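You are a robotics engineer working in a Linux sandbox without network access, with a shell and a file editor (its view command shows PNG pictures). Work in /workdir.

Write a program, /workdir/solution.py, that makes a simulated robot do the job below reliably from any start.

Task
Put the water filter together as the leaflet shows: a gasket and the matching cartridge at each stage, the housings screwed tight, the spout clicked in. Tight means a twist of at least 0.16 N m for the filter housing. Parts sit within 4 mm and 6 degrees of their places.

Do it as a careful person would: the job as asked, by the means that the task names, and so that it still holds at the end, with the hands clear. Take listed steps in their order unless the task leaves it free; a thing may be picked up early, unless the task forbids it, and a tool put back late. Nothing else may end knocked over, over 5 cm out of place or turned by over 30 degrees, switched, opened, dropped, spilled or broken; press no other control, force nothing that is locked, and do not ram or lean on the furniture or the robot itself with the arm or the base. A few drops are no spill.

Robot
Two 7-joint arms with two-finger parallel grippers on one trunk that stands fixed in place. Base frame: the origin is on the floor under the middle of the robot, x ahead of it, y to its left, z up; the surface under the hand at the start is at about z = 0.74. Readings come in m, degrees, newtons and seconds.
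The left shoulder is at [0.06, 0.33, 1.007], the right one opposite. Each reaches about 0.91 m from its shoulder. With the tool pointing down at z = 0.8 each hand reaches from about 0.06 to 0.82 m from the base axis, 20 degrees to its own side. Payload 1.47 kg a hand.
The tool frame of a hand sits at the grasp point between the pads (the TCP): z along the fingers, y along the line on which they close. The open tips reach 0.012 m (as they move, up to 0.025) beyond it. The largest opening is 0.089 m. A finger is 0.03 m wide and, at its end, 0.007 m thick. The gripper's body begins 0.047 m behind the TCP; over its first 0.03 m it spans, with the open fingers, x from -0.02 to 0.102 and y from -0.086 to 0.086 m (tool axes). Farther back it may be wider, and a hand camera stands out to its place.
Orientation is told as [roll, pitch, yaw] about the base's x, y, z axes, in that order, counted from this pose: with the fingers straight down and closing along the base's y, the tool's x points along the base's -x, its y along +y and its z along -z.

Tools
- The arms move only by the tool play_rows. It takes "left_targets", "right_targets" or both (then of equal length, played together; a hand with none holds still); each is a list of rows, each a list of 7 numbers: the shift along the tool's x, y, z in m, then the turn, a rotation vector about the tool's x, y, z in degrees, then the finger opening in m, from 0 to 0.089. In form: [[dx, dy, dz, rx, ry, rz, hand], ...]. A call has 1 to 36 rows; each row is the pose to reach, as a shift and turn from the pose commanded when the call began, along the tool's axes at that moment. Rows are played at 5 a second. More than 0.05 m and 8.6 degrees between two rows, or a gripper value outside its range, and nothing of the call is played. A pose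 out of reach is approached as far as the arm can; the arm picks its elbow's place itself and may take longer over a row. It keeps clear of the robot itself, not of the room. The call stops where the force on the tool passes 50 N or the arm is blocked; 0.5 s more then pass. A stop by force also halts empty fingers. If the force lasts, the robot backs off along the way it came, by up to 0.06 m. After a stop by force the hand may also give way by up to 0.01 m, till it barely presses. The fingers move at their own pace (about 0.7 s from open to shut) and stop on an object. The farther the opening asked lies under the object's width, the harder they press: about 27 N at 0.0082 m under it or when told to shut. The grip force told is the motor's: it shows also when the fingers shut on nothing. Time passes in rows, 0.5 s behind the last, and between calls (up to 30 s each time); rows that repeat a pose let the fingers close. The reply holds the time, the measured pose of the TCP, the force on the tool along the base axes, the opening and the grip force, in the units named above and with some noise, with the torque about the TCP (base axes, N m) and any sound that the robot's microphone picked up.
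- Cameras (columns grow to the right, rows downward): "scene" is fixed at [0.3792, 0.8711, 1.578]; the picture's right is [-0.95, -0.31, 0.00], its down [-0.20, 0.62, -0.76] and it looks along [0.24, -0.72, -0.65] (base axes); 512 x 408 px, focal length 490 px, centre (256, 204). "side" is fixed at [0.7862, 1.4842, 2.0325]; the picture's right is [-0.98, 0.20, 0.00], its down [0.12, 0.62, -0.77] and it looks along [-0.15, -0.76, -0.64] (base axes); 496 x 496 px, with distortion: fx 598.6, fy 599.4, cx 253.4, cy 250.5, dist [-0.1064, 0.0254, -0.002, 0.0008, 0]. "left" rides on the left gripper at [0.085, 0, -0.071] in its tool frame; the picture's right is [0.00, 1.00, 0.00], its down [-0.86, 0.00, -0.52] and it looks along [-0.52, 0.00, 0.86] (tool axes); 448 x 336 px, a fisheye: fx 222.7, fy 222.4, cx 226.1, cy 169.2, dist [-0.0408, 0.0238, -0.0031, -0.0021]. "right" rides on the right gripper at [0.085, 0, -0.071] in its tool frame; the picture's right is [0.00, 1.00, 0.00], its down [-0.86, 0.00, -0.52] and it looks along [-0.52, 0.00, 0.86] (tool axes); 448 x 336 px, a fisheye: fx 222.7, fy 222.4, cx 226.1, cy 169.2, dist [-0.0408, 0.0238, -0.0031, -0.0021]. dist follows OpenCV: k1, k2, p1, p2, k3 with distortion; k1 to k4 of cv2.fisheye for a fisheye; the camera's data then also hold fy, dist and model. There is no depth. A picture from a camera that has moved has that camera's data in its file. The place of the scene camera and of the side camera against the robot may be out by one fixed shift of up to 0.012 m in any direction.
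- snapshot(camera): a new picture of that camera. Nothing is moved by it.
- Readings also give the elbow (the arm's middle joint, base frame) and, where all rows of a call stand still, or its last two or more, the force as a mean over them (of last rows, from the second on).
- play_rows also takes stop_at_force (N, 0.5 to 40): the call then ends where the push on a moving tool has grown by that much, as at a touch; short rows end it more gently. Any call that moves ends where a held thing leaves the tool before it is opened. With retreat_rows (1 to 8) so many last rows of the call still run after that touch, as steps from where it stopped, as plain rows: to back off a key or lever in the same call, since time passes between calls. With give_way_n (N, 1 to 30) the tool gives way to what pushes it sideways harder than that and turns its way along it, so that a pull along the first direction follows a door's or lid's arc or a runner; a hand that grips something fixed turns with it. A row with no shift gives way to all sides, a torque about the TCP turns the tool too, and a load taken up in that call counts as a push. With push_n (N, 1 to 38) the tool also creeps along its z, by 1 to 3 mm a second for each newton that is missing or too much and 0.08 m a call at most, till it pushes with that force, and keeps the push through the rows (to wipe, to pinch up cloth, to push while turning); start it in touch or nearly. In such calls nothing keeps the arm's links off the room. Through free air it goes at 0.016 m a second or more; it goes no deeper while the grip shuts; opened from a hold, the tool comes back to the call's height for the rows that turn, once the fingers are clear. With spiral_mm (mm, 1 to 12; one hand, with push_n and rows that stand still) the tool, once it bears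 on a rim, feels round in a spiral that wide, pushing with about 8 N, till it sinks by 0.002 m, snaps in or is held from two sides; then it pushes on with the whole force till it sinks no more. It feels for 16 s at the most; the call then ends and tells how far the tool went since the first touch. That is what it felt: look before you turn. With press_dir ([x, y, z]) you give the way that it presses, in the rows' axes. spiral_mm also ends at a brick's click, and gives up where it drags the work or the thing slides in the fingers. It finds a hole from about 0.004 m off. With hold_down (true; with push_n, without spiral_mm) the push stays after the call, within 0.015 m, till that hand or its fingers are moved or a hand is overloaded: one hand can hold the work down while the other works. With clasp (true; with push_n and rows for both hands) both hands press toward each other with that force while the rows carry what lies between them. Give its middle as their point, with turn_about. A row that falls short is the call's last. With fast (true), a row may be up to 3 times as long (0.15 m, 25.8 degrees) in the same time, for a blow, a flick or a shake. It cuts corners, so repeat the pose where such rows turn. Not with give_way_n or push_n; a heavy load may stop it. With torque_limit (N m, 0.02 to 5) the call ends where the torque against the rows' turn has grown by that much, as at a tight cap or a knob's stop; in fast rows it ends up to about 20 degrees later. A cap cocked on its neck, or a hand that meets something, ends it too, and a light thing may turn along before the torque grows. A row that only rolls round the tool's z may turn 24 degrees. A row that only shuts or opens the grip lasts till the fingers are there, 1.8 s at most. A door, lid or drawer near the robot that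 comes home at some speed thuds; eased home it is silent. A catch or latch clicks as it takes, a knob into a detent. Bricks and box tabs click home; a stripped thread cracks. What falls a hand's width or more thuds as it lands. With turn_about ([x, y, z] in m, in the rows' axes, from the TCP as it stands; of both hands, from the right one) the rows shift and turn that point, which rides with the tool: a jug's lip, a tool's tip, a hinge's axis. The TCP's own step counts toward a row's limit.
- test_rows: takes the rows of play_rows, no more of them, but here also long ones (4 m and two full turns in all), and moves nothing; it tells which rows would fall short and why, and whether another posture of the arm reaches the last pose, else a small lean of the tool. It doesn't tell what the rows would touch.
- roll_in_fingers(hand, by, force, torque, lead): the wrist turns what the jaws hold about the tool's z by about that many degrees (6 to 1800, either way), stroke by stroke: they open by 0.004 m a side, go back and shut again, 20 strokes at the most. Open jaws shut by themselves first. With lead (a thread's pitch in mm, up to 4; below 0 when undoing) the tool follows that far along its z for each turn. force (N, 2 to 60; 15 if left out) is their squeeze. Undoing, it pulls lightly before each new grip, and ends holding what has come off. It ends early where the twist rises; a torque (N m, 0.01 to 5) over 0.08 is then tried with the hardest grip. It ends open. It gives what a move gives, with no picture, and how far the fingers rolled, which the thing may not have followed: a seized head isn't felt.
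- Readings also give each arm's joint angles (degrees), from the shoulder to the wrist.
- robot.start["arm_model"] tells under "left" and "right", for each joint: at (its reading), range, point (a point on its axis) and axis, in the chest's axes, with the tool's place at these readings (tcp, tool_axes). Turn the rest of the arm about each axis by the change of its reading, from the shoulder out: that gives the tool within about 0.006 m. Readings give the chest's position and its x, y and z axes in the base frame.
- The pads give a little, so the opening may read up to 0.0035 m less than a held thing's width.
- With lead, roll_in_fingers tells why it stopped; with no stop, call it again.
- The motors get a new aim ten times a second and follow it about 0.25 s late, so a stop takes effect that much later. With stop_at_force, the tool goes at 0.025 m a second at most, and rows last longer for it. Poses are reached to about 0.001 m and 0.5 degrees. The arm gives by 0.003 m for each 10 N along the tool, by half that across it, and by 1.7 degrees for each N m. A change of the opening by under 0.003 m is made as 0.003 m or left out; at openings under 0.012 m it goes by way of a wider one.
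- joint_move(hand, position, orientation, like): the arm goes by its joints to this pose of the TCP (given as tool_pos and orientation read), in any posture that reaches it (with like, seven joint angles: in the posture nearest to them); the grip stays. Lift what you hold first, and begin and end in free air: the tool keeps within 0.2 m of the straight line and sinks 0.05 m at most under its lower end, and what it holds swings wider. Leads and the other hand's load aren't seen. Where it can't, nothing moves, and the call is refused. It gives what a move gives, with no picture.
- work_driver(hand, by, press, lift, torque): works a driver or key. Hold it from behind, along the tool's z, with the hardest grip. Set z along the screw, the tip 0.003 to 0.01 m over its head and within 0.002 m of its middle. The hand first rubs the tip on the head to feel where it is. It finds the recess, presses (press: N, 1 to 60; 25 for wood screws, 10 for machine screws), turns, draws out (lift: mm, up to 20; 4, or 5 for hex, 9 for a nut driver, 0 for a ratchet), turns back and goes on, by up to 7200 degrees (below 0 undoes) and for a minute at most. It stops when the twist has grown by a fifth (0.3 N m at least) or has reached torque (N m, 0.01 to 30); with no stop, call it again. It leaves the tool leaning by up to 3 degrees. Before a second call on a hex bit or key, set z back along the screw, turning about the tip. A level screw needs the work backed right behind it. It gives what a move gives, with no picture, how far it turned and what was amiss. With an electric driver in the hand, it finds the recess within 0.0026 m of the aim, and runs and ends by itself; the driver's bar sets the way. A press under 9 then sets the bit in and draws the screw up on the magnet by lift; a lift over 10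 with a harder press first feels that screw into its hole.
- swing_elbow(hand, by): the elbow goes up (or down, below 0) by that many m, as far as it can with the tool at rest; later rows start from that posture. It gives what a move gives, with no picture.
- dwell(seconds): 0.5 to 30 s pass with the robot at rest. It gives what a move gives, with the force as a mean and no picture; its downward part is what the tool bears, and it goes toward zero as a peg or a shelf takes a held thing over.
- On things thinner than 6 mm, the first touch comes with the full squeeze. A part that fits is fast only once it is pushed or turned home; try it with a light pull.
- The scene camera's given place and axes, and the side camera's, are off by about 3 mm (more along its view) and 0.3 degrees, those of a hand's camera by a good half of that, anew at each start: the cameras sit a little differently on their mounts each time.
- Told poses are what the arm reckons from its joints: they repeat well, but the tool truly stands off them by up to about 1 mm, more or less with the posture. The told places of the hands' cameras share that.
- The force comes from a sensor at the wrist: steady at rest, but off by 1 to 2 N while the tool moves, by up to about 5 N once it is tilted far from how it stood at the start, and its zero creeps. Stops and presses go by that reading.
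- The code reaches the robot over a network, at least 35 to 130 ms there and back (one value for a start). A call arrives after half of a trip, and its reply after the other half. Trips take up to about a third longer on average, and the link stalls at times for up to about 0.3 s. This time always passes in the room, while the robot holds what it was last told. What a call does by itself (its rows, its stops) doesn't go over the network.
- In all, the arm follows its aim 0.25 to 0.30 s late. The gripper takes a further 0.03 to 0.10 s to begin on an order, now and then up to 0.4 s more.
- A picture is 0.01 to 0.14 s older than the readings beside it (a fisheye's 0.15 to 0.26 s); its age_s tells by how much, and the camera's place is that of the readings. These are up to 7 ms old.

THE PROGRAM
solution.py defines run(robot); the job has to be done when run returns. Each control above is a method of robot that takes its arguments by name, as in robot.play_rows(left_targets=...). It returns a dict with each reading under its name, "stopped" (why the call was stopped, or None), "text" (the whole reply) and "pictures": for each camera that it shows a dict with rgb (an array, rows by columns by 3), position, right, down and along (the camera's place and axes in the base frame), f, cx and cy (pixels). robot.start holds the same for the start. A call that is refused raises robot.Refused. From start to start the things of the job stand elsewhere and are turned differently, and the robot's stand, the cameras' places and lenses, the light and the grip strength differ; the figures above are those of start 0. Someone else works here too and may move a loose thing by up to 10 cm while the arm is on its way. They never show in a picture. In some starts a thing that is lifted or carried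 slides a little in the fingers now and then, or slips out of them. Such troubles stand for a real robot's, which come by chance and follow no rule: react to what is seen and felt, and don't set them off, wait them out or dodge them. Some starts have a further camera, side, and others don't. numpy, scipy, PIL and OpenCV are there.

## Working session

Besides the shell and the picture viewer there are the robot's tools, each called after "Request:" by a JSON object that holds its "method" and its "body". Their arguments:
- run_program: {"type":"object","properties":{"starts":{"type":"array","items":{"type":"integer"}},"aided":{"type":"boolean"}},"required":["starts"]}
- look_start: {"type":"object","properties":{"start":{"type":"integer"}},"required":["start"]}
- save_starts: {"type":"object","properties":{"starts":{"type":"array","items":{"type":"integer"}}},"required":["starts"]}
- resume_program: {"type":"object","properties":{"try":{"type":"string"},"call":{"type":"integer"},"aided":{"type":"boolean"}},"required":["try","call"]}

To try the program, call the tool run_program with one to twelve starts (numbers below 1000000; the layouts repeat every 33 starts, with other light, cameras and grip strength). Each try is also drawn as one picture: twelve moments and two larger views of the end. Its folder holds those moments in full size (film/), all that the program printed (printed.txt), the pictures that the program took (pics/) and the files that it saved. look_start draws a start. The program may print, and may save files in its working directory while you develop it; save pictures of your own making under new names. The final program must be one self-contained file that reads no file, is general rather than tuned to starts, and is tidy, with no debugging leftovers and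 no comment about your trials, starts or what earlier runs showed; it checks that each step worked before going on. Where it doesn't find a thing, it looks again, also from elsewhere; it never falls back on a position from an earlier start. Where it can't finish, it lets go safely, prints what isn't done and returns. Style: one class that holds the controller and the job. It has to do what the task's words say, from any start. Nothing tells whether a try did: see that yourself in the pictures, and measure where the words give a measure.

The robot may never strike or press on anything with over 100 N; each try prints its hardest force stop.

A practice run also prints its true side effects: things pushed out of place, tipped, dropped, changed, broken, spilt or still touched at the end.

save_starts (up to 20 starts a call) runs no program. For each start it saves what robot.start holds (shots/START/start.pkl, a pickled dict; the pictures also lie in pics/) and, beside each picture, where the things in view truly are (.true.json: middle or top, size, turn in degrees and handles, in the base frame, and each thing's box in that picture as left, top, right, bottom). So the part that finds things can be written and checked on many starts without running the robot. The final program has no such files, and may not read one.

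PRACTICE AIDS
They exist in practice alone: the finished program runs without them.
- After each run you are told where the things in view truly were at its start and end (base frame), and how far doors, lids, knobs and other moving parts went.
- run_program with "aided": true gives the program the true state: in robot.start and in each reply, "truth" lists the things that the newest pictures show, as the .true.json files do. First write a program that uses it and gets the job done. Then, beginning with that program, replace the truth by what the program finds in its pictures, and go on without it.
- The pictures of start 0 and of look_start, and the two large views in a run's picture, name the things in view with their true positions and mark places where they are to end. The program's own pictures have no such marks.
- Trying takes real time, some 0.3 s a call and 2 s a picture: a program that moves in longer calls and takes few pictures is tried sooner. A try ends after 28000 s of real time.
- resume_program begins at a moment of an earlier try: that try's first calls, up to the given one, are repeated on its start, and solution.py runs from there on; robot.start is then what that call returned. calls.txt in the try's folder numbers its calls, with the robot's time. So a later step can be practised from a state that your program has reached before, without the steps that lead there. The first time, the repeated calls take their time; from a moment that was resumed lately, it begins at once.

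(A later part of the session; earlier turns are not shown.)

```bash
cd /workdir; ls; ls runs | tail -20; grep -h "DROP\|LOST\|!!" runs/042_*/log.txt | head -150; cat dev/x5.py
```

```text
dev
final_039.py
pics
runs
shots
solution.py
src
src_022
src_025
src_026
src_030
src_031
src_037
src_039
start0
view
039_start203
039_start207
039_start211
039_start216
039_start219
039_start224
039_start226
039_start228
039_start230
040_start203
040_start224
040_start226
040_start228
041_start228
042_start0
042_start10
042_start12
042_start14
042_start17
042_start6
   DROP A [523.0 105.9 882.8] -> [('fil', '[523.0 107.0 800.0]', 0)]
!! Trouble: dropped.
   DROP B [556.1 106.1 818.3] -> [('fil', '[425.0 -12.0 29.0]', 90)]
!! Trouble: dropped.
   LOST
   DROP C [621.6 106.1 910.1] -> [('fil', '[425.0 -12.0 29.0]', 90), ('fil', '[617.0 107.0 940.0]', 7)]
!! Trouble: dropped.
   LOST
   DROP E [644.1 136.2 910.1] -> [('fil', '[425.0 -12.0 29.0]', 90), ('fil', '[555.0 154.0 786.0]', 109), ('fil', '[634.0 213.0 783.0]', 106)]
!! Trouble: dropped.
!! Trouble: no housing is to be found.
!! Trouble: the housing is not where it was.
!! Trouble: the housing is not where it was.
!! Trouble: the housing is not where it was.
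!! Trouble: the housing is not where it was.
!! Trouble: the housing is not where it was.
!! Not done: a, b.
!! Trouble: the mineral slipped out of the fingers.
!! Trouble: the carbon slipped out of the fingers.
   DROP A [526.0 105.8 883.1] -> [('min', '[645.0 -69.0 835.0]', 180), ('fil', '[-250.0 460.0 29.0]', 90)]
!! Trouble: dropped.
   LOST
   DROP B [558.3 105.8 818.2] -> [('min', '[645.0 -69.0 835.0]', 180), ('fil', '[-250.0 460.0 29.0]', 90), ('fil', '[478.0 166.0 29.0]', 90)]
!! Trouble: dropped.
   LOST
   DROP C [623.6 105.2 909.6] -> [('min', '[645.0 -69.0 835.0]', 180), ('fil', '[-250.0 460.0 29.0]', 90), ('fil', '[478.0 166.0 29.0]', 90), ('fil', '[466.0 431.0 768.0]', 91)]
!! Trouble: dropped.
   DROP D [646.2 195.2 904.9] -> [('sed', '[646.0 102.0 836.0]', 7), ('min', '[645.0 -69.0 835.0]', 180), ('fil', '[-250.0 460.0 29.0]', 90), ('fil', '[478.0 166.0 29.0]', 90), ('fil', '[637.0 167.0 807.0]', 25)]
!! Trouble: dropped.
!! Trouble: no housing is to be found.
!! Trouble: no housing is to be found.
!! Trouble: no housing is to be found.
!! Trouble: no housing is to be found.
!! Trouble: no housing is to be found.
!! Trouble: no housing is to be found.
!! Not done: a, b.
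!! Trouble: the sediment slipped out of the fingers.
   DROP A [523.2 56.0 882.9] -> [('fil', '[666.0 119.0 806.0]', 159)]
!! Trouble: dropped.
   LOST
   DROP B [556.9 55.9 817.9] -> [('fil', '[667.0 119.0 806.0]', 159), ('fil', '[141.0 308.0 29.0]', 90)]
!! Trouble: dropped.
   LOST
   DROP C [621.1 55.6 909.3] -> [('fil', '[667.0 119.0 806.0]', 159), ('fil', '[141.0 308.0 29.0]', 90), ('fil', '[557.0 64.0 787.0]', 110)]
!! Trouble: dropped.
!! Trouble: no housing is to be found.
!! Trouble: no housing is to be found.
!! Trouble: no housing is to be found.
!! Trouble: no housing is to be found.
!! Trouble: no housing is to be found.
!! Trouble: no housing is to be found.
!! Trouble: no housing is to be found.
!! Not done: a, b.
   DROP A [524.7 105.7 883.5] -> [('fil', '[545.0 -43.0 29.0]', 90)]
!! Trouble: dropped.
   LOST
   DROP B [558.6 105.5 817.6] -> [('fil', '[545.0 -43.0 29.0]', 90), ('fil', '[-97.0 403.0 29.0]', 90)]
!! Trouble: dropped.
   LOST
   DROP C [622.8 105.7 909.9] -> [('fil', '[545.0 -43.0 29.0]', 90), ('fil', '[-97.0 403.0 29.0]', 90), ('fil', '[548.0 16.0 785.0]', 109)]
!! Trouble: dropped.
!! Trouble: no housing is to be found.
!! Trouble: no housing is to be found.
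!! Trouble: no housing is to be found.
!! Trouble: no housing is to be found.
!! Trouble: no housing is to be found.
!! Trouble: no housing is to be found.
!! Trouble: no housing is to be found.
!! Not done: a, b.
   DROP A [522.8 5.9 883.9] -> [('fil', '[180.0 391.0 29.0]', 90)]
!! Trouble: dropped.
   LOST
   DROP B [555.9 6.1 818.1] -> [('fil', '[183.0 401.0 29.0]', 90), ('fil', '[458.0 58.0 768.0]', 91)]
!! Trouble: dropped.
   LOST
   DROP C [621.0 6.3 909.9] -> [('fil', '[183.0 401.0 29.0]', 90), ('fil', '[455.0 64.0 768.0]', 90), ('fil', '[619.0 6.0 942.0]', 3)]
!! Trouble: dropped.
!! Trouble: no housing is to be found.
!! Trouble: no housing is to be found.
!! Trouble: no housing is to be found.
!! Trouble: no housing is to be found.
!! Trouble: no housing is to be found.
!! Trouble: no housing is to be found.
!! Trouble: no housing is to be found.
!! Not done: a, b.
   DROP A [523.9 104.8 883.5] -> [('fil', '[485.0 174.0 769.0]', 90)]
!! Trouble: dropped.
   DROP B [556.7 105.2 817.4] -> [('fil', '[485.0 174.0 769.0]', 90), ('fil', '[528.0 50.0 29.0]', 90)]
!! Trouble: dropped.
   LOST
   DROP C [622.2 104.8 909.8] -> [('fil', '[459.0 162.0 768.0]', 91), ('fil', '[526.0 51.0 29.0]', 90), ('fil', '[534.0 46.0 769.0]', 90)]
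!! Trouble: dropped.
   DROP D [644.5 195.4 905.6] -> [('fil', '[459.0 162.0 768.0]', 90), ('fil', '[526.0 51.0 29.0]', 90), ('fil', '[523.0 221.0 769.0]', 90)]
!! Trouble: dropped.
   LOST
!! Trouble: the housing is not where it was.
   DROP E [643.7 135.8 910.2] -> [('fil', '[451.0 156.0 768.0]', 90), ('fil', '[526.0 51.0 29.0]', 90), ('fil', '[595.0 199.0 786.0]', 110)]
!! Trouble: dropped.
!! Trouble: no housing is to be found.
!! Trouble: no housing is to be found.
!! Trouble: no housing is to be found.
!! Trouble: no housing is to be found.
!! Not done: a, b.

class X(Dbg):
    n=0; armed=False
    def hover(s,hand,berth,*a):
        if berth.kind=='housing':
            s.n+=1; seed=int(abs(s.robot.start['pictures']['left']['f']*1e3)); rng=np.random.default_rng(seed+s.n)
            c='BCDEBA'[(s.n+seed)%6]; y=STAGES[0]; h=TABLE+rng.uniform(0.07,0.18)
            p={'A':s.on_base(y,h,-0.12),'B':s.on_base(y,h,-0.087),'C':s.on_base(y,0.91,-rng.uniform(0.02,0.075)),
               'D':s.on_base(y+0.09,h),'E':s.on_base(y+rng.uniform(0.02,0.075),0.91)}[c]
            for _,frame in s.placements(hand,s.load[hand],berth,32)[:4]:
                if s.travel(hand,*s.upright_at(hand,p,frame)): break
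            else: return False
            at=s.held(hand).foot; s.last_seen=at; s.load[hand]=None; s.set_fingers(hand,0.066); s.command('dwell',seconds=4.0)
            T=s.robot.snapshot(camera='scene').get('truth',[]); s.ncall+=1
            log('   DROP',c,mm(at),'->',[(t['name'][:3],mm(t['centre']),t['tilt']) for t in T if 'housing' in t['name'] and t['centre'][1]>s.table_middle-0.2 or 'cartr' in t['name'] and (t['tilt']>3 or abs(t['centre'][2]-0.835)>0.003)])
            raise RuntimeError('dropped')
        return super().hover(hand,berth,*a)
    def search(s,kind,near):
        super().search(kind,near)
        if s.missing(kind): log('   LOST'); COUNT[kind]-=s.missing(kind)
    def play(s):
        if COUNT['housing'] and s.readings['time_s']<2000: s.bring(s.berth('housing',STAGES[0]))
    def steps(s): S=super().steps(); return S[:1]+S[4:7]+[('a',s.play),('b',s.play)]
def print(*a): log('!!',*a)
def run(robot):
    s=X(robot); go(s,s.assemble)
```

```bash
cd /workdir; wc -l src/*; cat src/a_head.py src/c_motion.py
```

```text
  249 src/a_head.py
  335 src/b_vision.py
  293 src/c_motion.py
  241 src/d_seeing.py
  230 src/e_handling.py
  213 src/f_job.py
 1561 total
"""Puts the three-stage water filter together: gaskets, cartridges, housings, spout.

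Lengths are in metres and angles in degrees, in the robot's base frame. A pose is a pair
(position, 3x3 matrix whose columns are the tool's axes).
"""
from contextlib import suppress
from functools import cache
from itertools import product
from types import SimpleNamespace

import cv2
import numpy as np
from scipy.ndimage import gaussian_filter1d
from scipy.spatial.transform import Rotation

UP = np.array([0.0, 0.0, 1.0])
FINGERS_DOWN = np.diag([-1.0, 1.0, -1.0])
HANDS = ("left", "right")

# The arms.
SHOULDER = {"left": np.array([0.06, 0.33, 1.007]), "right": np.array([0.06, -0.33, 1.007])}
PARKING = {"left": np.array([0.38, 0.48, 1.04]), "right": np.array([0.36, -0.42, 1.04])}
WRIST_LENGTH, WRIST_OFFSET, WRIST_BULGE, WRIST_RADIUS = 0.247, 0.076, 0.07, 0.045
MAX_STRETCH, ARM_GIVE = 0.636, 0.0006
WIDE_OPEN, CAMERA_PLACE = 0.089, np.array([0.085, 0.0, -0.071])

# The table and the base. The base's own frame has x to its back and y to its left.
TABLE, TRAY_FLOOR, RIB_TOP = 0.74, 0.744, 0.753
TABLE_FRONT, TABLE_HALF_WIDTH, LEAFLET_FOOT = 0.44, 0.565, 0.84
BASE_HALF = np.array([0.045, 0.1625])
BASE_TOP, BOSS_TOP, SPIGOT_TOP, SOCKET_TOP = 0.773, 0.787, 0.805, 0.789
STAGES, SOCKET = (0.118, 0.030, -0.058), -0.133
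TRAY_HALF, SPOUT_HOLDER = np.array([0.085, 0.135]), np.array([-0.050, 0.044, 0.003])
WOOD = np.array([165.0, 107.0, 59.0])

# The parts: radius and length.
CARTRIDGES = ("sediment", "carbon", "mineral")
SIZE = {"gasket": (0.0275, 0.004), "housing": (0.029, 0.121), "spout": (0.009, 0.187),
        **dict.fromkeys(CARTRIDGES, (0.0175, 0.095))}
ARCH_RADIUS, ARCH_HEIGHT, TUBE_RADIUS = 0.030, 0.152, 0.0046
COUNT = {"tray": 2, "housing": 3, "gasket": 3, **dict.fromkeys(CARTRIDGES, 1), "spout": 1}

# The height of a part's foot: where it hovers over its place, and where it comes to rest there.
HEIGHTS = {"gasket": (0.835, BASE_TOP), "housing": (0.906, 0.7835), "spout": (0.815, 0.7735),
           **dict.fromkeys(CARTRIDGES, (0.832, BOSS_TOP))}
TIGHT_TORQUE, THREAD_PITCH, THREAD_ANGLE = 0.25, 2, 1060

# The fingers' opening round a part, the opening asked to hold it, and its width between them.
# A ring is taken across where the fingers can reach down past it, and else by its wall.
WALL = "gasket's wall"
OPENINGS = {"gasket": (0.063, 0.0335, 0.034), WALL: (0.019, 0.0, 0.011), "housing": (0.075, 0.04, 0.056),
            "spout": (0.04, 0.0, 0.009), **dict.fromkeys(CARTRIDGES, (0.048, 0.02, 0.035))}

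# Ways to hold a part: how far under its top and off its axis, how far the fingers lean, and from which sides.
ALL_ROUND = range(0, 360, 15)
TOP_LEANS = (0, 10, -10, 18, -18, 25, -25)
SIDE_HOLDS = [(drop, 0, way * lean, ALL_ROUND) for way in (1, -1)
              for drop, lean in ((0.025, 45), (0.03, 60), (0.04, 75), (0.04, 90), (0.06, 90), (0.06, 105))]
HOLDS = {"gasket": [(0.002, 0, lean, (0, 180)) for lean in range(0, 21, 4)]
         + [(0.002, aside, lean, ALL_ROUND) for aside in (0.022, -0.022) for lean in (0, 8, 16)],
         "housing": [(0.012, 0, lean, ALL_ROUND) for lean in TOP_LEANS] + SIDE_HOLDS,
         "spout": [(0.015, 0, lean, (0, 180)) for lean in TOP_LEANS[:3]]
         + [(0.085, 0, way * lean, (0, 90, 180, 270)) for way in (1, -1) for lean in (60, 75, 90, 105)],
         **dict.fromkeys(CARTRIDGES, [(0.005, 0, lean, ALL_ROUND) for lean in TOP_LEANS] + SIDE_HOLDS)}


def other(hand):
    return HANDS[1 - HANDS.index(hand)]


def side_of(hand):
    return 1 if hand == "left" else -1


def unit(v):
    v = np.asarray(v, float)
    return v / (np.linalg.norm(v, axis=-1, keepdims=True) + 1e-12)


def heading(yaw):
    """The level direction at this yaw."""
    a = np.radians(yaw)
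    return np.stack([np.cos(a), np.sin(a), np.zeros_like(a)], -1)


def bearing(v):
    return float(np.degrees(np.arctan2(v[1], v[0])))


def turn(axis, angle):
    return Rotation.from_rotvec(unit(axis) * angle, degrees=True).as_matrix()


def turn_between(a, b):
    """The least turn that takes direction a to direction b."""
    axis = np.cross(a, b)
    return turn(axis, np.degrees(np.arctan2(np.linalg.norm(axis), a @ b)))


def angle_between(a, b):
    return float(np.degrees(np.arccos(np.clip(unit(a) @ unit(b), -1, 1))))


def tool_frame(yaw, lean=0.0):
    """Fingers down with the camera behind them, facing `yaw`; the tips lean ahead by `lean`."""
    return Rotation.from_euler("yz", [-lean, yaw], degrees=True).as_matrix() @ FINGERS_DOWN


def at_height(p, z):
    return np.array([p[0], p[1], z])


def tip_reach(gap):
    """How far the fingertips stand beyond the TCP at this opening."""
    return float(np.interp(gap, [0.035, 0.055, 0.07, 0.089], [0.025, 0.022, 0.019, 0.0124]))


def lattice(xs, ys, zs, radius):
    """Spheres (x, y, z, radius) on a lattice."""
    return np.array([(x, y, z, radius) for x in xs for y in ys for z in zs])


def gripper_spheres(gap):
    """The gripper and its camera as spheres in the tool frame."""
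    tip, half = tip_reach(gap), gap / 2
    knuckle = np.array([0, np.interp(gap, [0, 0.04, 0.066, 0.089], [0.042, 0.060, 0.071, 0.078]),
                        tip - np.interp(gap, [0.04, 0.089], [0.075, 0.082]), 0.010])
    across = (-0.0115, -0.004, 0.004, 0.0115)
    side = np.vstack([
        lattice(across, [half + 0.004], [tip - 0.004], 0.0042),
        lattice((-0.008, 0, 0.008), [half + 0.0075], tip - np.linspace(0.015, 0.05, 5), 0.008),
        np.linspace([0, half + 0.008, tip - 0.048, 0.010], knuckle, 5),
        np.linspace(knuckle, [0, 0.045, -0.085, 0.010], 3)])
    body = [lattice((-0.008, 0.017), np.linspace(-0.038, 0.038, 5), (-0.062, -0.08), 0.016),
            lattice([0], (-0.02, 0.02), (-0.105, -0.135), 0.036),
            lattice([-0.038], [0], (-0.095, -0.115), 0.022),
            lattice([0], [0], (-0.165, -0.2, -0.24, -0.275), WRIST_RADIUS),
            np.linspace([0.093, 0, -0.083, 0.021], [0.045, 0, -0.118, 0.010], 4)]
    return np.vstack([side, side * [1, -1, 1, 1], *body])


def spout_line(count=20):
    """The middle line of the spout's tube: foot at the origin, arch towards -x."""
    a = np.linspace(0, np.pi, count)
    arch = np.stack([ARCH_RADIUS * (np.cos(a) - 1), 0 * a, ARCH_HEIGHT + ARCH_RADIUS * np.sin(a)], -1)
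    return np.vstack([np.linspace([0, 0, 0.055], arch[0], count, endpoint=False), arch,
                      np.linspace(arch[-1], arch[-1] - 0.016 * UP, count // 4 + 1)[1:]])


def new_part(kind, foot, axes=None):
    """A part: the middle of its lower end, and its own axes with z along its length."""
    return SimpleNamespace(kind=kind, foot=np.array(foot, float), axes=np.eye(3) if axes is None else axes)


def along(part, distance):
    return part.foot + distance * part.axes[:, 2]


def middle(part):
    return along(part, SIZE[part.kind][1] / 2 if part.kind in SIZE else 0.0)


def lean_of(part):
    return angle_between(part.axes[:, 2], UP)


def part_spheres(part):
    """The part as spheres."""
    radius, length = SIZE[part.kind]
    if part.kind == "spout":
        local = np.vstack([np.c_[spout_line(12), np.full(27, TUBE_RADIUS + 0.001)],
                           lattice([0], [0], (0.005, 0.012), TUBE_RADIUS),
                           lattice([0], [0], (0.022, 0.034, 0.046), radius)])
    else:
        small = min(0.007, length / 2)
        ring = heading(np.arange(0, 360, 30)) * (radius - small)
        levels = np.linspace(small, length - small, 1 + int(length / 0.015))
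        local = np.vstack([np.c_[ring + z * UP, np.full(len(ring), small)] for z in levels])
    return np.c_[part.foot + local[:, :3] @ part.axes.T, local[:, 3]]


def prism_distance(plan, z, low, high):
    """The distance to an upright prism, given the distance to its ground plan."""
    tall = np.maximum(low - z, z - high)
    return np.hypot(np.maximum(plan, 0), np.maximum(tall, 0)) + np.minimum(np.maximum(plan, tall), 0)


def prisms_of(thing, x, y, z):
    """The thing as upright prisms in its own frame: (distance to the ground plan, lowest and highest level)."""
    if thing.kind == "base":
        stage = np.min([np.hypot(x, y - at) for at in STAGES], 0)
        return [(np.maximum(abs(x) - BASE_HALF[0], abs(y) - BASE_HALF[1]), 0, BASE_TOP - TABLE),
                (stage - 0.022, 0, BOSS_TOP - TABLE), (stage - 0.006, 0, SPIGOT_TOP - TABLE),
                (np.hypot(x, y - SOCKET) - 0.012, 0, SOCKET_TOP - TABLE)]
    if thing.kind == "tray":
        plan = np.maximum(abs(x) - TRAY_HALF[0], abs(y) - TRAY_HALF[1])
        ribs = np.maximum(abs(x + 0.043) - 0.03, abs(np.minimum(abs(y), abs(abs(y) - 0.088)) - 0.012) - 0.002)
        return [(plan, 0, TRAY_FLOOR - TABLE), (np.minimum(abs(plan + 0.002) - 0.002, ribs), 0, RIB_TOP - TABLE)]
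    if thing.kind == "spout":
        arch = np.hypot(np.hypot(x + ARCH_RADIUS, np.maximum(z - ARCH_HEIGHT, 0)) - ARCH_RADIUS, y)
        return [(arch - TUBE_RADIUS, 0.13, 1), (np.hypot(x, y) - TUBE_RADIUS, 0, ARCH_HEIGHT),
                (np.hypot(x, y) - 0.012, 0, 0.052)]
    if thing.kind == "cap":
        return [(np.hypot(x, y) - 0.0265, 0.105, 0.119)]
    if thing.kind == "gasket":
        return [(abs(np.hypot(x, y) - 0.025) - 0.0025, 0, SIZE["gasket"][1])]
    return [(np.hypot(x, y) - SIZE[thing.kind][0], 0, SIZE[thing.kind][1])]


def local_coordinates(thing, points):
    return np.moveaxis((points - thing.foot) @ thing.axes, -1, 0)


def distance_to(thing, points):
    """The distance from each point to the thing; below zero inside it."""
    x, y, z = local_coordinates(thing, points)
    return np.min([prism_distance(plan, z, low, high) for plan, low, high in prisms_of(thing, x, y, z)], 0)


def pose_of(part):
    return part.foot, part.axes


def chained(outer, inner):
    """The pose `inner`, which is given in the frame `outer`, told in that frame's own parent."""
    return outer[0] + outer[1] @ inner[0], outer[1] @ inner[1]


def inverse(pose):
    return -pose[1].T @ pose[0], pose[1].T


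def moved(part, pose):
    return new_part(part.kind, *chained(pose, pose_of(part)))


def tool_for(part, load):
    """The pose of the tool at which the load, a part in the tool's frame, lies where this part does."""
    return chained(pose_of(part), inverse(pose_of(load)))


def grasp_of(load):
    """What lies between the fingers: the whole part, or a ring's wall."""
    return WALL if load.kind == "gasket" and abs(load.foot[1]) > 0.012 else load.kind


def handiest(choices):
    """The possible ones among (effort, choice) pairs, from the least effort on."""
    return [choice for effort, choice in sorted(choices, key=lambda entry: entry[0]) if effort < np.inf]

class FilterAssembler:
    """The controller of both arms, what they see, and the job."""

    def __init__(self, robot):
        self.robot = robot
        self.readings = dict(robot.start)
        self.aim = {hand: self.pose(hand) for hand in HANDS}
        self.opening = {hand: WIDE_OPEN for hand in HANDS}
        self.load = {hand: None for hand in HANDS}
        self.mounting = {hand: np.zeros(6) for hand in HANDS}
        self.table_middle = 0.0
        self.base = None
        self.loose = []
        self.fitted = []
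        self.cartridges = CARTRIDGES
        self.last_seen = np.zeros(3)
        self.rolled = dict.fromkeys(STAGES, 0.0)
        self.setbacks = []
        self.heard = ""

    # ------------------------------------------------------------------ readings and rows

    def pose(self, hand):
        angles = Rotation.from_euler("xyz", self.readings[hand + "_orientation"], degrees=True)
        return np.array(self.readings[hand + "_tool_pos"], float), angles.as_matrix() @ FINGERS_DOWN

    def gap(self, hand):
        return self.readings[hand + "_finger_gap"]

    def joints(self, hand):
        return self.readings[hand + "_joint angles"]

    def held(self, hand):
        """The hand's load where it is now."""
        return moved(self.load[hand], self.pose(hand))

    def command(self, name, **arguments):
        reply = getattr(self.robot, name)(**arguments)
        self.readings.update(reply)
        self.heard += str(reply.get("heard", ""))
        return reply

    def rows(self, hand, poses):
        start, axes = self.aim[hand]
        rows, last = [], np.zeros(3)
        for p, frame in poses:
            swing = Rotation.from_matrix(axes.T @ frame).as_rotvec(degrees=True)
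            last = min((swing, swing - 360 * unit(swing)), key=lambda v: np.linalg.norm(v - last))
            rows.append([*map(float, axes.T @ (p - start)), *map(float, last), float(self.opening[hand])])
        return rows

    def follow(self, hand, poses, **options):
        """Plays the poses as rows. The reply tells under "arrived" whether the last one was reached."""
        while True:
            rows = self.rows(hand, poses[:36])
            count = next((i for i, row in enumerate(rows) if np.linalg.norm(row[3:6]) > 165), len(rows))
            reply = self.command("play_rows", **{hand + "_targets": rows[:count]}, **options)
            self.aim[hand], poses = poses[count - 1], poses[count:]
            reply["arrived"] = not reply["stopped"] and self.lag(hand) < 4
            if reply["stopped"] or "push_n" in options or self.lag(hand) > 1.5:
                self.aim[hand] = self.pose(hand)
            self.check_load(hand)
            if reply["stopped"] and (not options or self.load[hand] and "held thing left" in reply["stopped"]):
                raise RuntimeError(f"the {hand} arm was stopped: {reply['stopped']}")
            if not poses or not reply["arrived"]:
                return reply

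    def grips(self, hand):
        return self.readings[hand + "_finger_force"] > 0.9 and self.gap(hand) > 0.004

    def check_load(self, hand):
        part = self.load[hand]
        if part and not self.grips(hand):
            self.command("dwell", seconds=1.0)
            if not self.grips(hand):
                self.last_seen, self.load[hand] = self.held(hand).foot, None
                raise RuntimeError(f"the {part.kind} slipped out of the fingers")

    def lag(self, hand):
        """How far the tool stands from its aim, in millimetres or in degrees."""
        (p, frame), (aim, aim_frame) = self.pose(hand), self.aim[hand]
        return max(1000 * np.linalg.norm(p - aim), np.degrees(Rotation.from_matrix(frame.T @ aim_frame).magnitude()))

    def glide(self, hand, p=None, frame=None, step=0.03, rest=0, **options):
        """A short straight move, then `rest` rows standing still."""
        start, axes = self.aim[hand]
        shift = np.zeros(3) if p is None else p - start
        swing = np.zeros(3) if frame is None else Rotation.from_matrix(axes.T @ frame).as_rotvec()
        count = int(max(1, np.ceil(np.linalg.norm(shift) / step), np.ceil(np.degrees(np.linalg.norm(swing)) / 7)))
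        poses = [(start + shift * t, axes @ Rotation.from_rotvec(swing * t).as_matrix())
                 for t in np.arange(1, count + 1) / count]
        return self.follow(hand, poses + poses[-1:] * rest, **options)

    def shift(self, hand, by, **options):
        return self.glide(hand, self.aim[hand][0] + by, **options)

    def settle(self, hand, p, frame):
        """Goes to a pose nearby, and makes up for what the arm misses it by."""
        self.glide(hand, p, frame, step=0.015, rest=2)
        for _ in range(3):
            miss = p - self.pose(hand)[0]
            if np.linalg.norm(miss) < 0.0003:
                break
            self.shift(hand, miss, rest=2)

    def set_fingers(self, hand, opening, rest=2):
        self.opening[hand] = opening
        return self.glide(hand, rest=rest)

    def down(self, hand):
        """The way down in the tool's axes."""
        return [float(v) for v in -self.aim[hand][1][2]]

    # ------------------------------------------------------------------ reach and room

    @staticmethod
    def wrist(hand, p, fingers):
        """How far the arm is stretched, and the way from the tool's axis to the wrist joint."""
        arm = p - WRIST_LENGTH * fingers - SHOULDER[hand]
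        inward = unit(np.cross(np.cross(UP, arm), fingers))
        return np.linalg.norm(arm + WRIST_OFFSET * inward, axis=-1), inward

    @staticmethod
    def crosswise(hand, p, fingers):
        """How far the fingers point across the arm's plane; at 1 the wrist locks."""
        return abs((unit(np.cross(UP, p - WRIST_LENGTH * fingers - SHOULDER[hand])) * fingers).sum(-1))

    def reaches(self, hand, p, frame):
        return self.wrist(hand, p, frame[:, 2])[0] <= MAX_STRETCH

    def twist(self, hand, p, frame):
        """The roll of the tool against the arm; the last joint has its stops near 0 and 360."""
        inward = self.wrist(hand, p, frame[:, 2])[1]
        return np.degrees(np.arctan2(-np.cross(inward, frame[:, 0]) @ frame[:, 2], inward @ frame[:, 0])) % 360

    def twist_now(self, hand):
        twist = self.twist(hand, *self.aim[hand])
        by_joint = 180 + self.joints(hand)[6] * side_of(hand)
        return twist + 360 * round((by_joint - twist) / 360)

    def clearance(self, hand, poses, spheres, ignore=None):
        """The least room at each pose round these spheres, which ride with the tool, and round the wrist joint."""
        places, frames = (np.array(column) for column in zip(*poses))
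        fingers = frames[:, :, 2]
        inward = self.wrist(hand, places, fingers)[1]
        joint = places - WRIST_LENGTH * fingers + WRIST_OFFSET * inward
        wrist = np.stack([joint, joint + WRIST_BULGE * side_of(hand) * np.cross(fingers, inward)], 1)
        points = np.hstack([places[:, None] + spheres[:, :3] @ frames.transpose(0, 2, 1), wrist])
        return (self.room(points, ignore) - np.r_[spheres[:, 3], WRIST_RADIUS, WRIST_RADIUS]).min(1)

    def bulk(self, hand):
        """The gripper and its load as spheres."""
        if self.load[hand]:
            return np.vstack([gripper_spheres(self.gap(hand)), part_spheres(self.load[hand])])
        return gripper_spheres(self.opening[hand])

    def room(self, points, ignore=None):
        """The distance from each point to the table, the leaflet, the fridge or the nearest known thing."""
        x, y, z = np.moveaxis(points - [0, self.table_middle, 0], -1, 0)
        furniture = [prism_distance(TABLE_FRONT - x, z, 0, TABLE),
                     prism_distance(np.maximum(LEAFLET_FOOT + 0.01 - x, abs(y) - 0.35), z, 0, TABLE + 0.27),
                     prism_distance(np.maximum(TABLE_FRONT + 0.07 - x, y + TABLE_HALF_WIDTH + 0.01), z, 0, 2)]
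        return np.min(furniture + [distance_to(thing, points) for thing in self.things(ignore)], 0)

    def things(self, but=None):
        """Everything that is known to stand on the table."""
        fitted = [moved(part, pose_of(self.base)) for part in self.fitted if part is not but]
        return [thing for thing in (self.base, *self.loose) if thing and thing is not but] + fitted

    def on_base(self, y, z, x=0.0):
        return self.base.foot + self.base.axes @ [x, y, z - TABLE]

    def seat(self, kind, y):
        """A part as it sits in its place on the base."""
        return new_part(kind, self.on_base(y, HEIGHTS[kind][1]), self.base.axes)

    # ------------------------------------------------------------------ travelling

    def leg(self, hand, start, end, step, angle_step):
        """Evenly spaced poses from one (position, finger direction, twist) to another."""
        def poses_at(shares):
            p, fingers, twist = (a + (b - a) * shares[:, None] for a, b in zip(start, end))
            fingers = unit(fingers)
            inward = self.wrist(hand, p, fingers)[1]
            x = np.cos(np.radians(twist)) * inward - np.sin(np.radians(twist)) * np.cross(fingers, inward)
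            return p, np.stack([x, np.cross(fingers, x), fingers], -1)

        shares = np.linspace(0, 1, 61)
        p, frames = poses_at(shares)
        turns = np.degrees(Rotation.from_matrix(frames[:-1].transpose(0, 2, 1) @ frames[1:]).magnitude())
        effort = np.r_[0, np.cumsum(np.maximum(np.linalg.norm(p[1] - p[0]) / step, turns / angle_step) + 1e-9)]
        marks = np.linspace(0, effort[-1], int(np.ceil(effort[-1])) + 1)[1:]
        return list(zip(*poses_at(np.interp(marks, effort, shares))))

    def drawn_in(self, hand, p, fingers):
        """The point moved towards the shoulder until the arm reaches it."""
        while self.wrist(hand, p, fingers)[0] > MAX_STRETCH - 0.004:
            p = p + 0.005 * unit(at_height(SHOULDER[hand] - p, 0))
        return p

    def routes(self, hand, start, end, aside):
        """Ways from start to end: straight, over the top, or round by the table's front; after a step aside."""
        for way in heading(np.arange(0, 360, 45.0 if aside else 360.0)):
            out = (start[0] + aside * way, *start[1:])
            yield [start, out, end]
            for height in max(start[0][2], end[0][2]) + np.array([0, 0.02, 0.04, 0.07, 0.1, 0.14, 0.18, 0.24]):
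                first, last = [(self.drawn_in(hand, at_height(p, height), fingers), fingers, twist)
                               for p, fingers, twist in (out, end)]
                yield [start, out, first, last, end]
                before = [(np.array([min(p[0], TABLE_FRONT + 0.08), p[1], p[2]]), fingers, twist)
                          for p, fingers, twist in (first, last)]
                yield [start, out, first, *before, last, end]

    def route_is_free(self, hand, route, margin):
        """Whether the route is in reach and keeps the margin; near its ends, a share of the room that there is."""
        bulk = self.bulk(hand)
        ends = [self.clearance(hand, self.leg(hand, stop, stop, 1, 1), bulk)[0] for stop in (route[0], route[-1])]
        if ends[1] < 0:
            return False
        for a, b in zip(route, route[1:]):
            poses = self.leg(hand, a, b, 0.012, 5)
            places, fingers = np.array([p for p, _ in poses]), np.array([frame[:, 2] for _, frame in poses])
            needed = np.full(len(poses), margin)
            for stop, room in zip((route[0], route[-1]), ends):
                sideways = np.linalg.norm((places - stop[0])[:, :2], axis=1)
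                needed = np.minimum(needed, min(0.6 * room, room - 0.001) + 0.2 * np.maximum(sideways - 0.02, 0))
            if (self.wrist(hand, places, fingers)[0].max() > MAX_STRETCH + 0.004
                    or self.crosswise(hand, places, fingers).max() > 0.9
                    or (self.clearance(hand, poses, bulk) < needed).any()):
                return False
        return True

    def arm_can(self, hand, poses):
        picks = np.unique(np.linspace(0, len(poses) - 1, 30).round().astype(int))
        reply = self.robot.test_rows(**{hand + "_targets": self.rows(hand, [poses[i] for i in picks])})
        return "fall short" not in reply["text"]

    def travel(self, hand, p, frame):
        """Takes the tool to the pose by a way that is free and in reach. Tells whether it got there."""
        if not self.load[hand] and self.is_contorted(hand):
            self.straighten(hand)
        now = self.twist_now(hand)
        twist = self.twist(hand, p, frame)
        twists = sorted((t for t in (twist - 360, twist, twist + 360) if -10 < t < 370), key=lambda t: abs(t - now))
        start = (self.aim[hand][0], self.aim[hand][1][:, 2], now)
        manners = [(0.028, 0), (0.015, 0), (0.005, 0), (0.005, 0.045)] if self.load[hand] else [(0.015, 0), (0.005, 0)]
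        for (margin, aside), twist in product(manners, twists):
            free = (route for route in self.routes(hand, start, (p, frame[:, 2], twist), aside)
                    if self.route_is_free(hand, route, margin))
            for route, _ in zip(free, range(3)):
                poses = []
                for a, b in zip(route, route[1:]):
                    if np.linalg.norm(a[0] - b[0]) > 1e-4 or a[2] != b[2] or b is route[-1]:
                        poses += self.leg(hand, a, b, 0.032 if self.load[hand] else 0.045, 8)
                        poses.append(poses[-1])
                if self.arm_can(hand, poses):
                    return self.follow(hand, poses)["arrived"]
        return False

    def swing_to(self, hand, p, frame):
        """Goes to the pose by the joints, into the posture with the elbow on top. Only for free air."""
        side = side_of(hand)
        like = [-side * bearing(p - SHOULDER[hand]), 25, 0, 90, 0, 65, side * (self.twist(hand, p, frame) - 180)]
        angles = Rotation.from_matrix(frame @ FINGERS_DOWN).as_euler("xyz", degrees=True)
        try:
            reply = self.command("joint_move", hand=hand, position=[float(v) for v in p],
                                 orientation=[float(v) for v in angles], like=[float(v) for v in like])
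        except self.robot.Refused:
            return False
        self.aim[hand] = (p, frame)
        if reply["stopped"] or self.lag(hand) > 1:
            self.aim[hand] = self.pose(hand)
        return not reply["stopped"]

    def is_contorted(self, hand):
        """Whether the elbow or the wrist has turned over, or would on the way to pointing down."""
        _, _, upper_arm, _, forearm, wrist, _ = self.joints(hand)
        return abs(upper_arm) > 80 or abs(forearm) > 110 or wrist < 10

    def parking(self, hand):
        twist = np.clip(self.twist_now(hand), 30, 330)
        return PARKING[hand], tool_frame(bearing(PARKING[hand] - SHOULDER[hand]) + twist)

    def straighten(self, hand):
        p, frame = self.aim[hand]
        self.glide(hand, self.drawn_in(hand, at_height(p, PARKING[hand][2]), frame[:, 2]), rest=1)
        self.swing_to(hand, *self.parking(hand))

    def park(self, hand):
        if not self.load[hand] and np.linalg.norm(self.aim[hand][0] - PARKING[hand]) > 0.02:
            if not self.travel(hand, *self.parking(hand)):
                self.straighten(hand)
```

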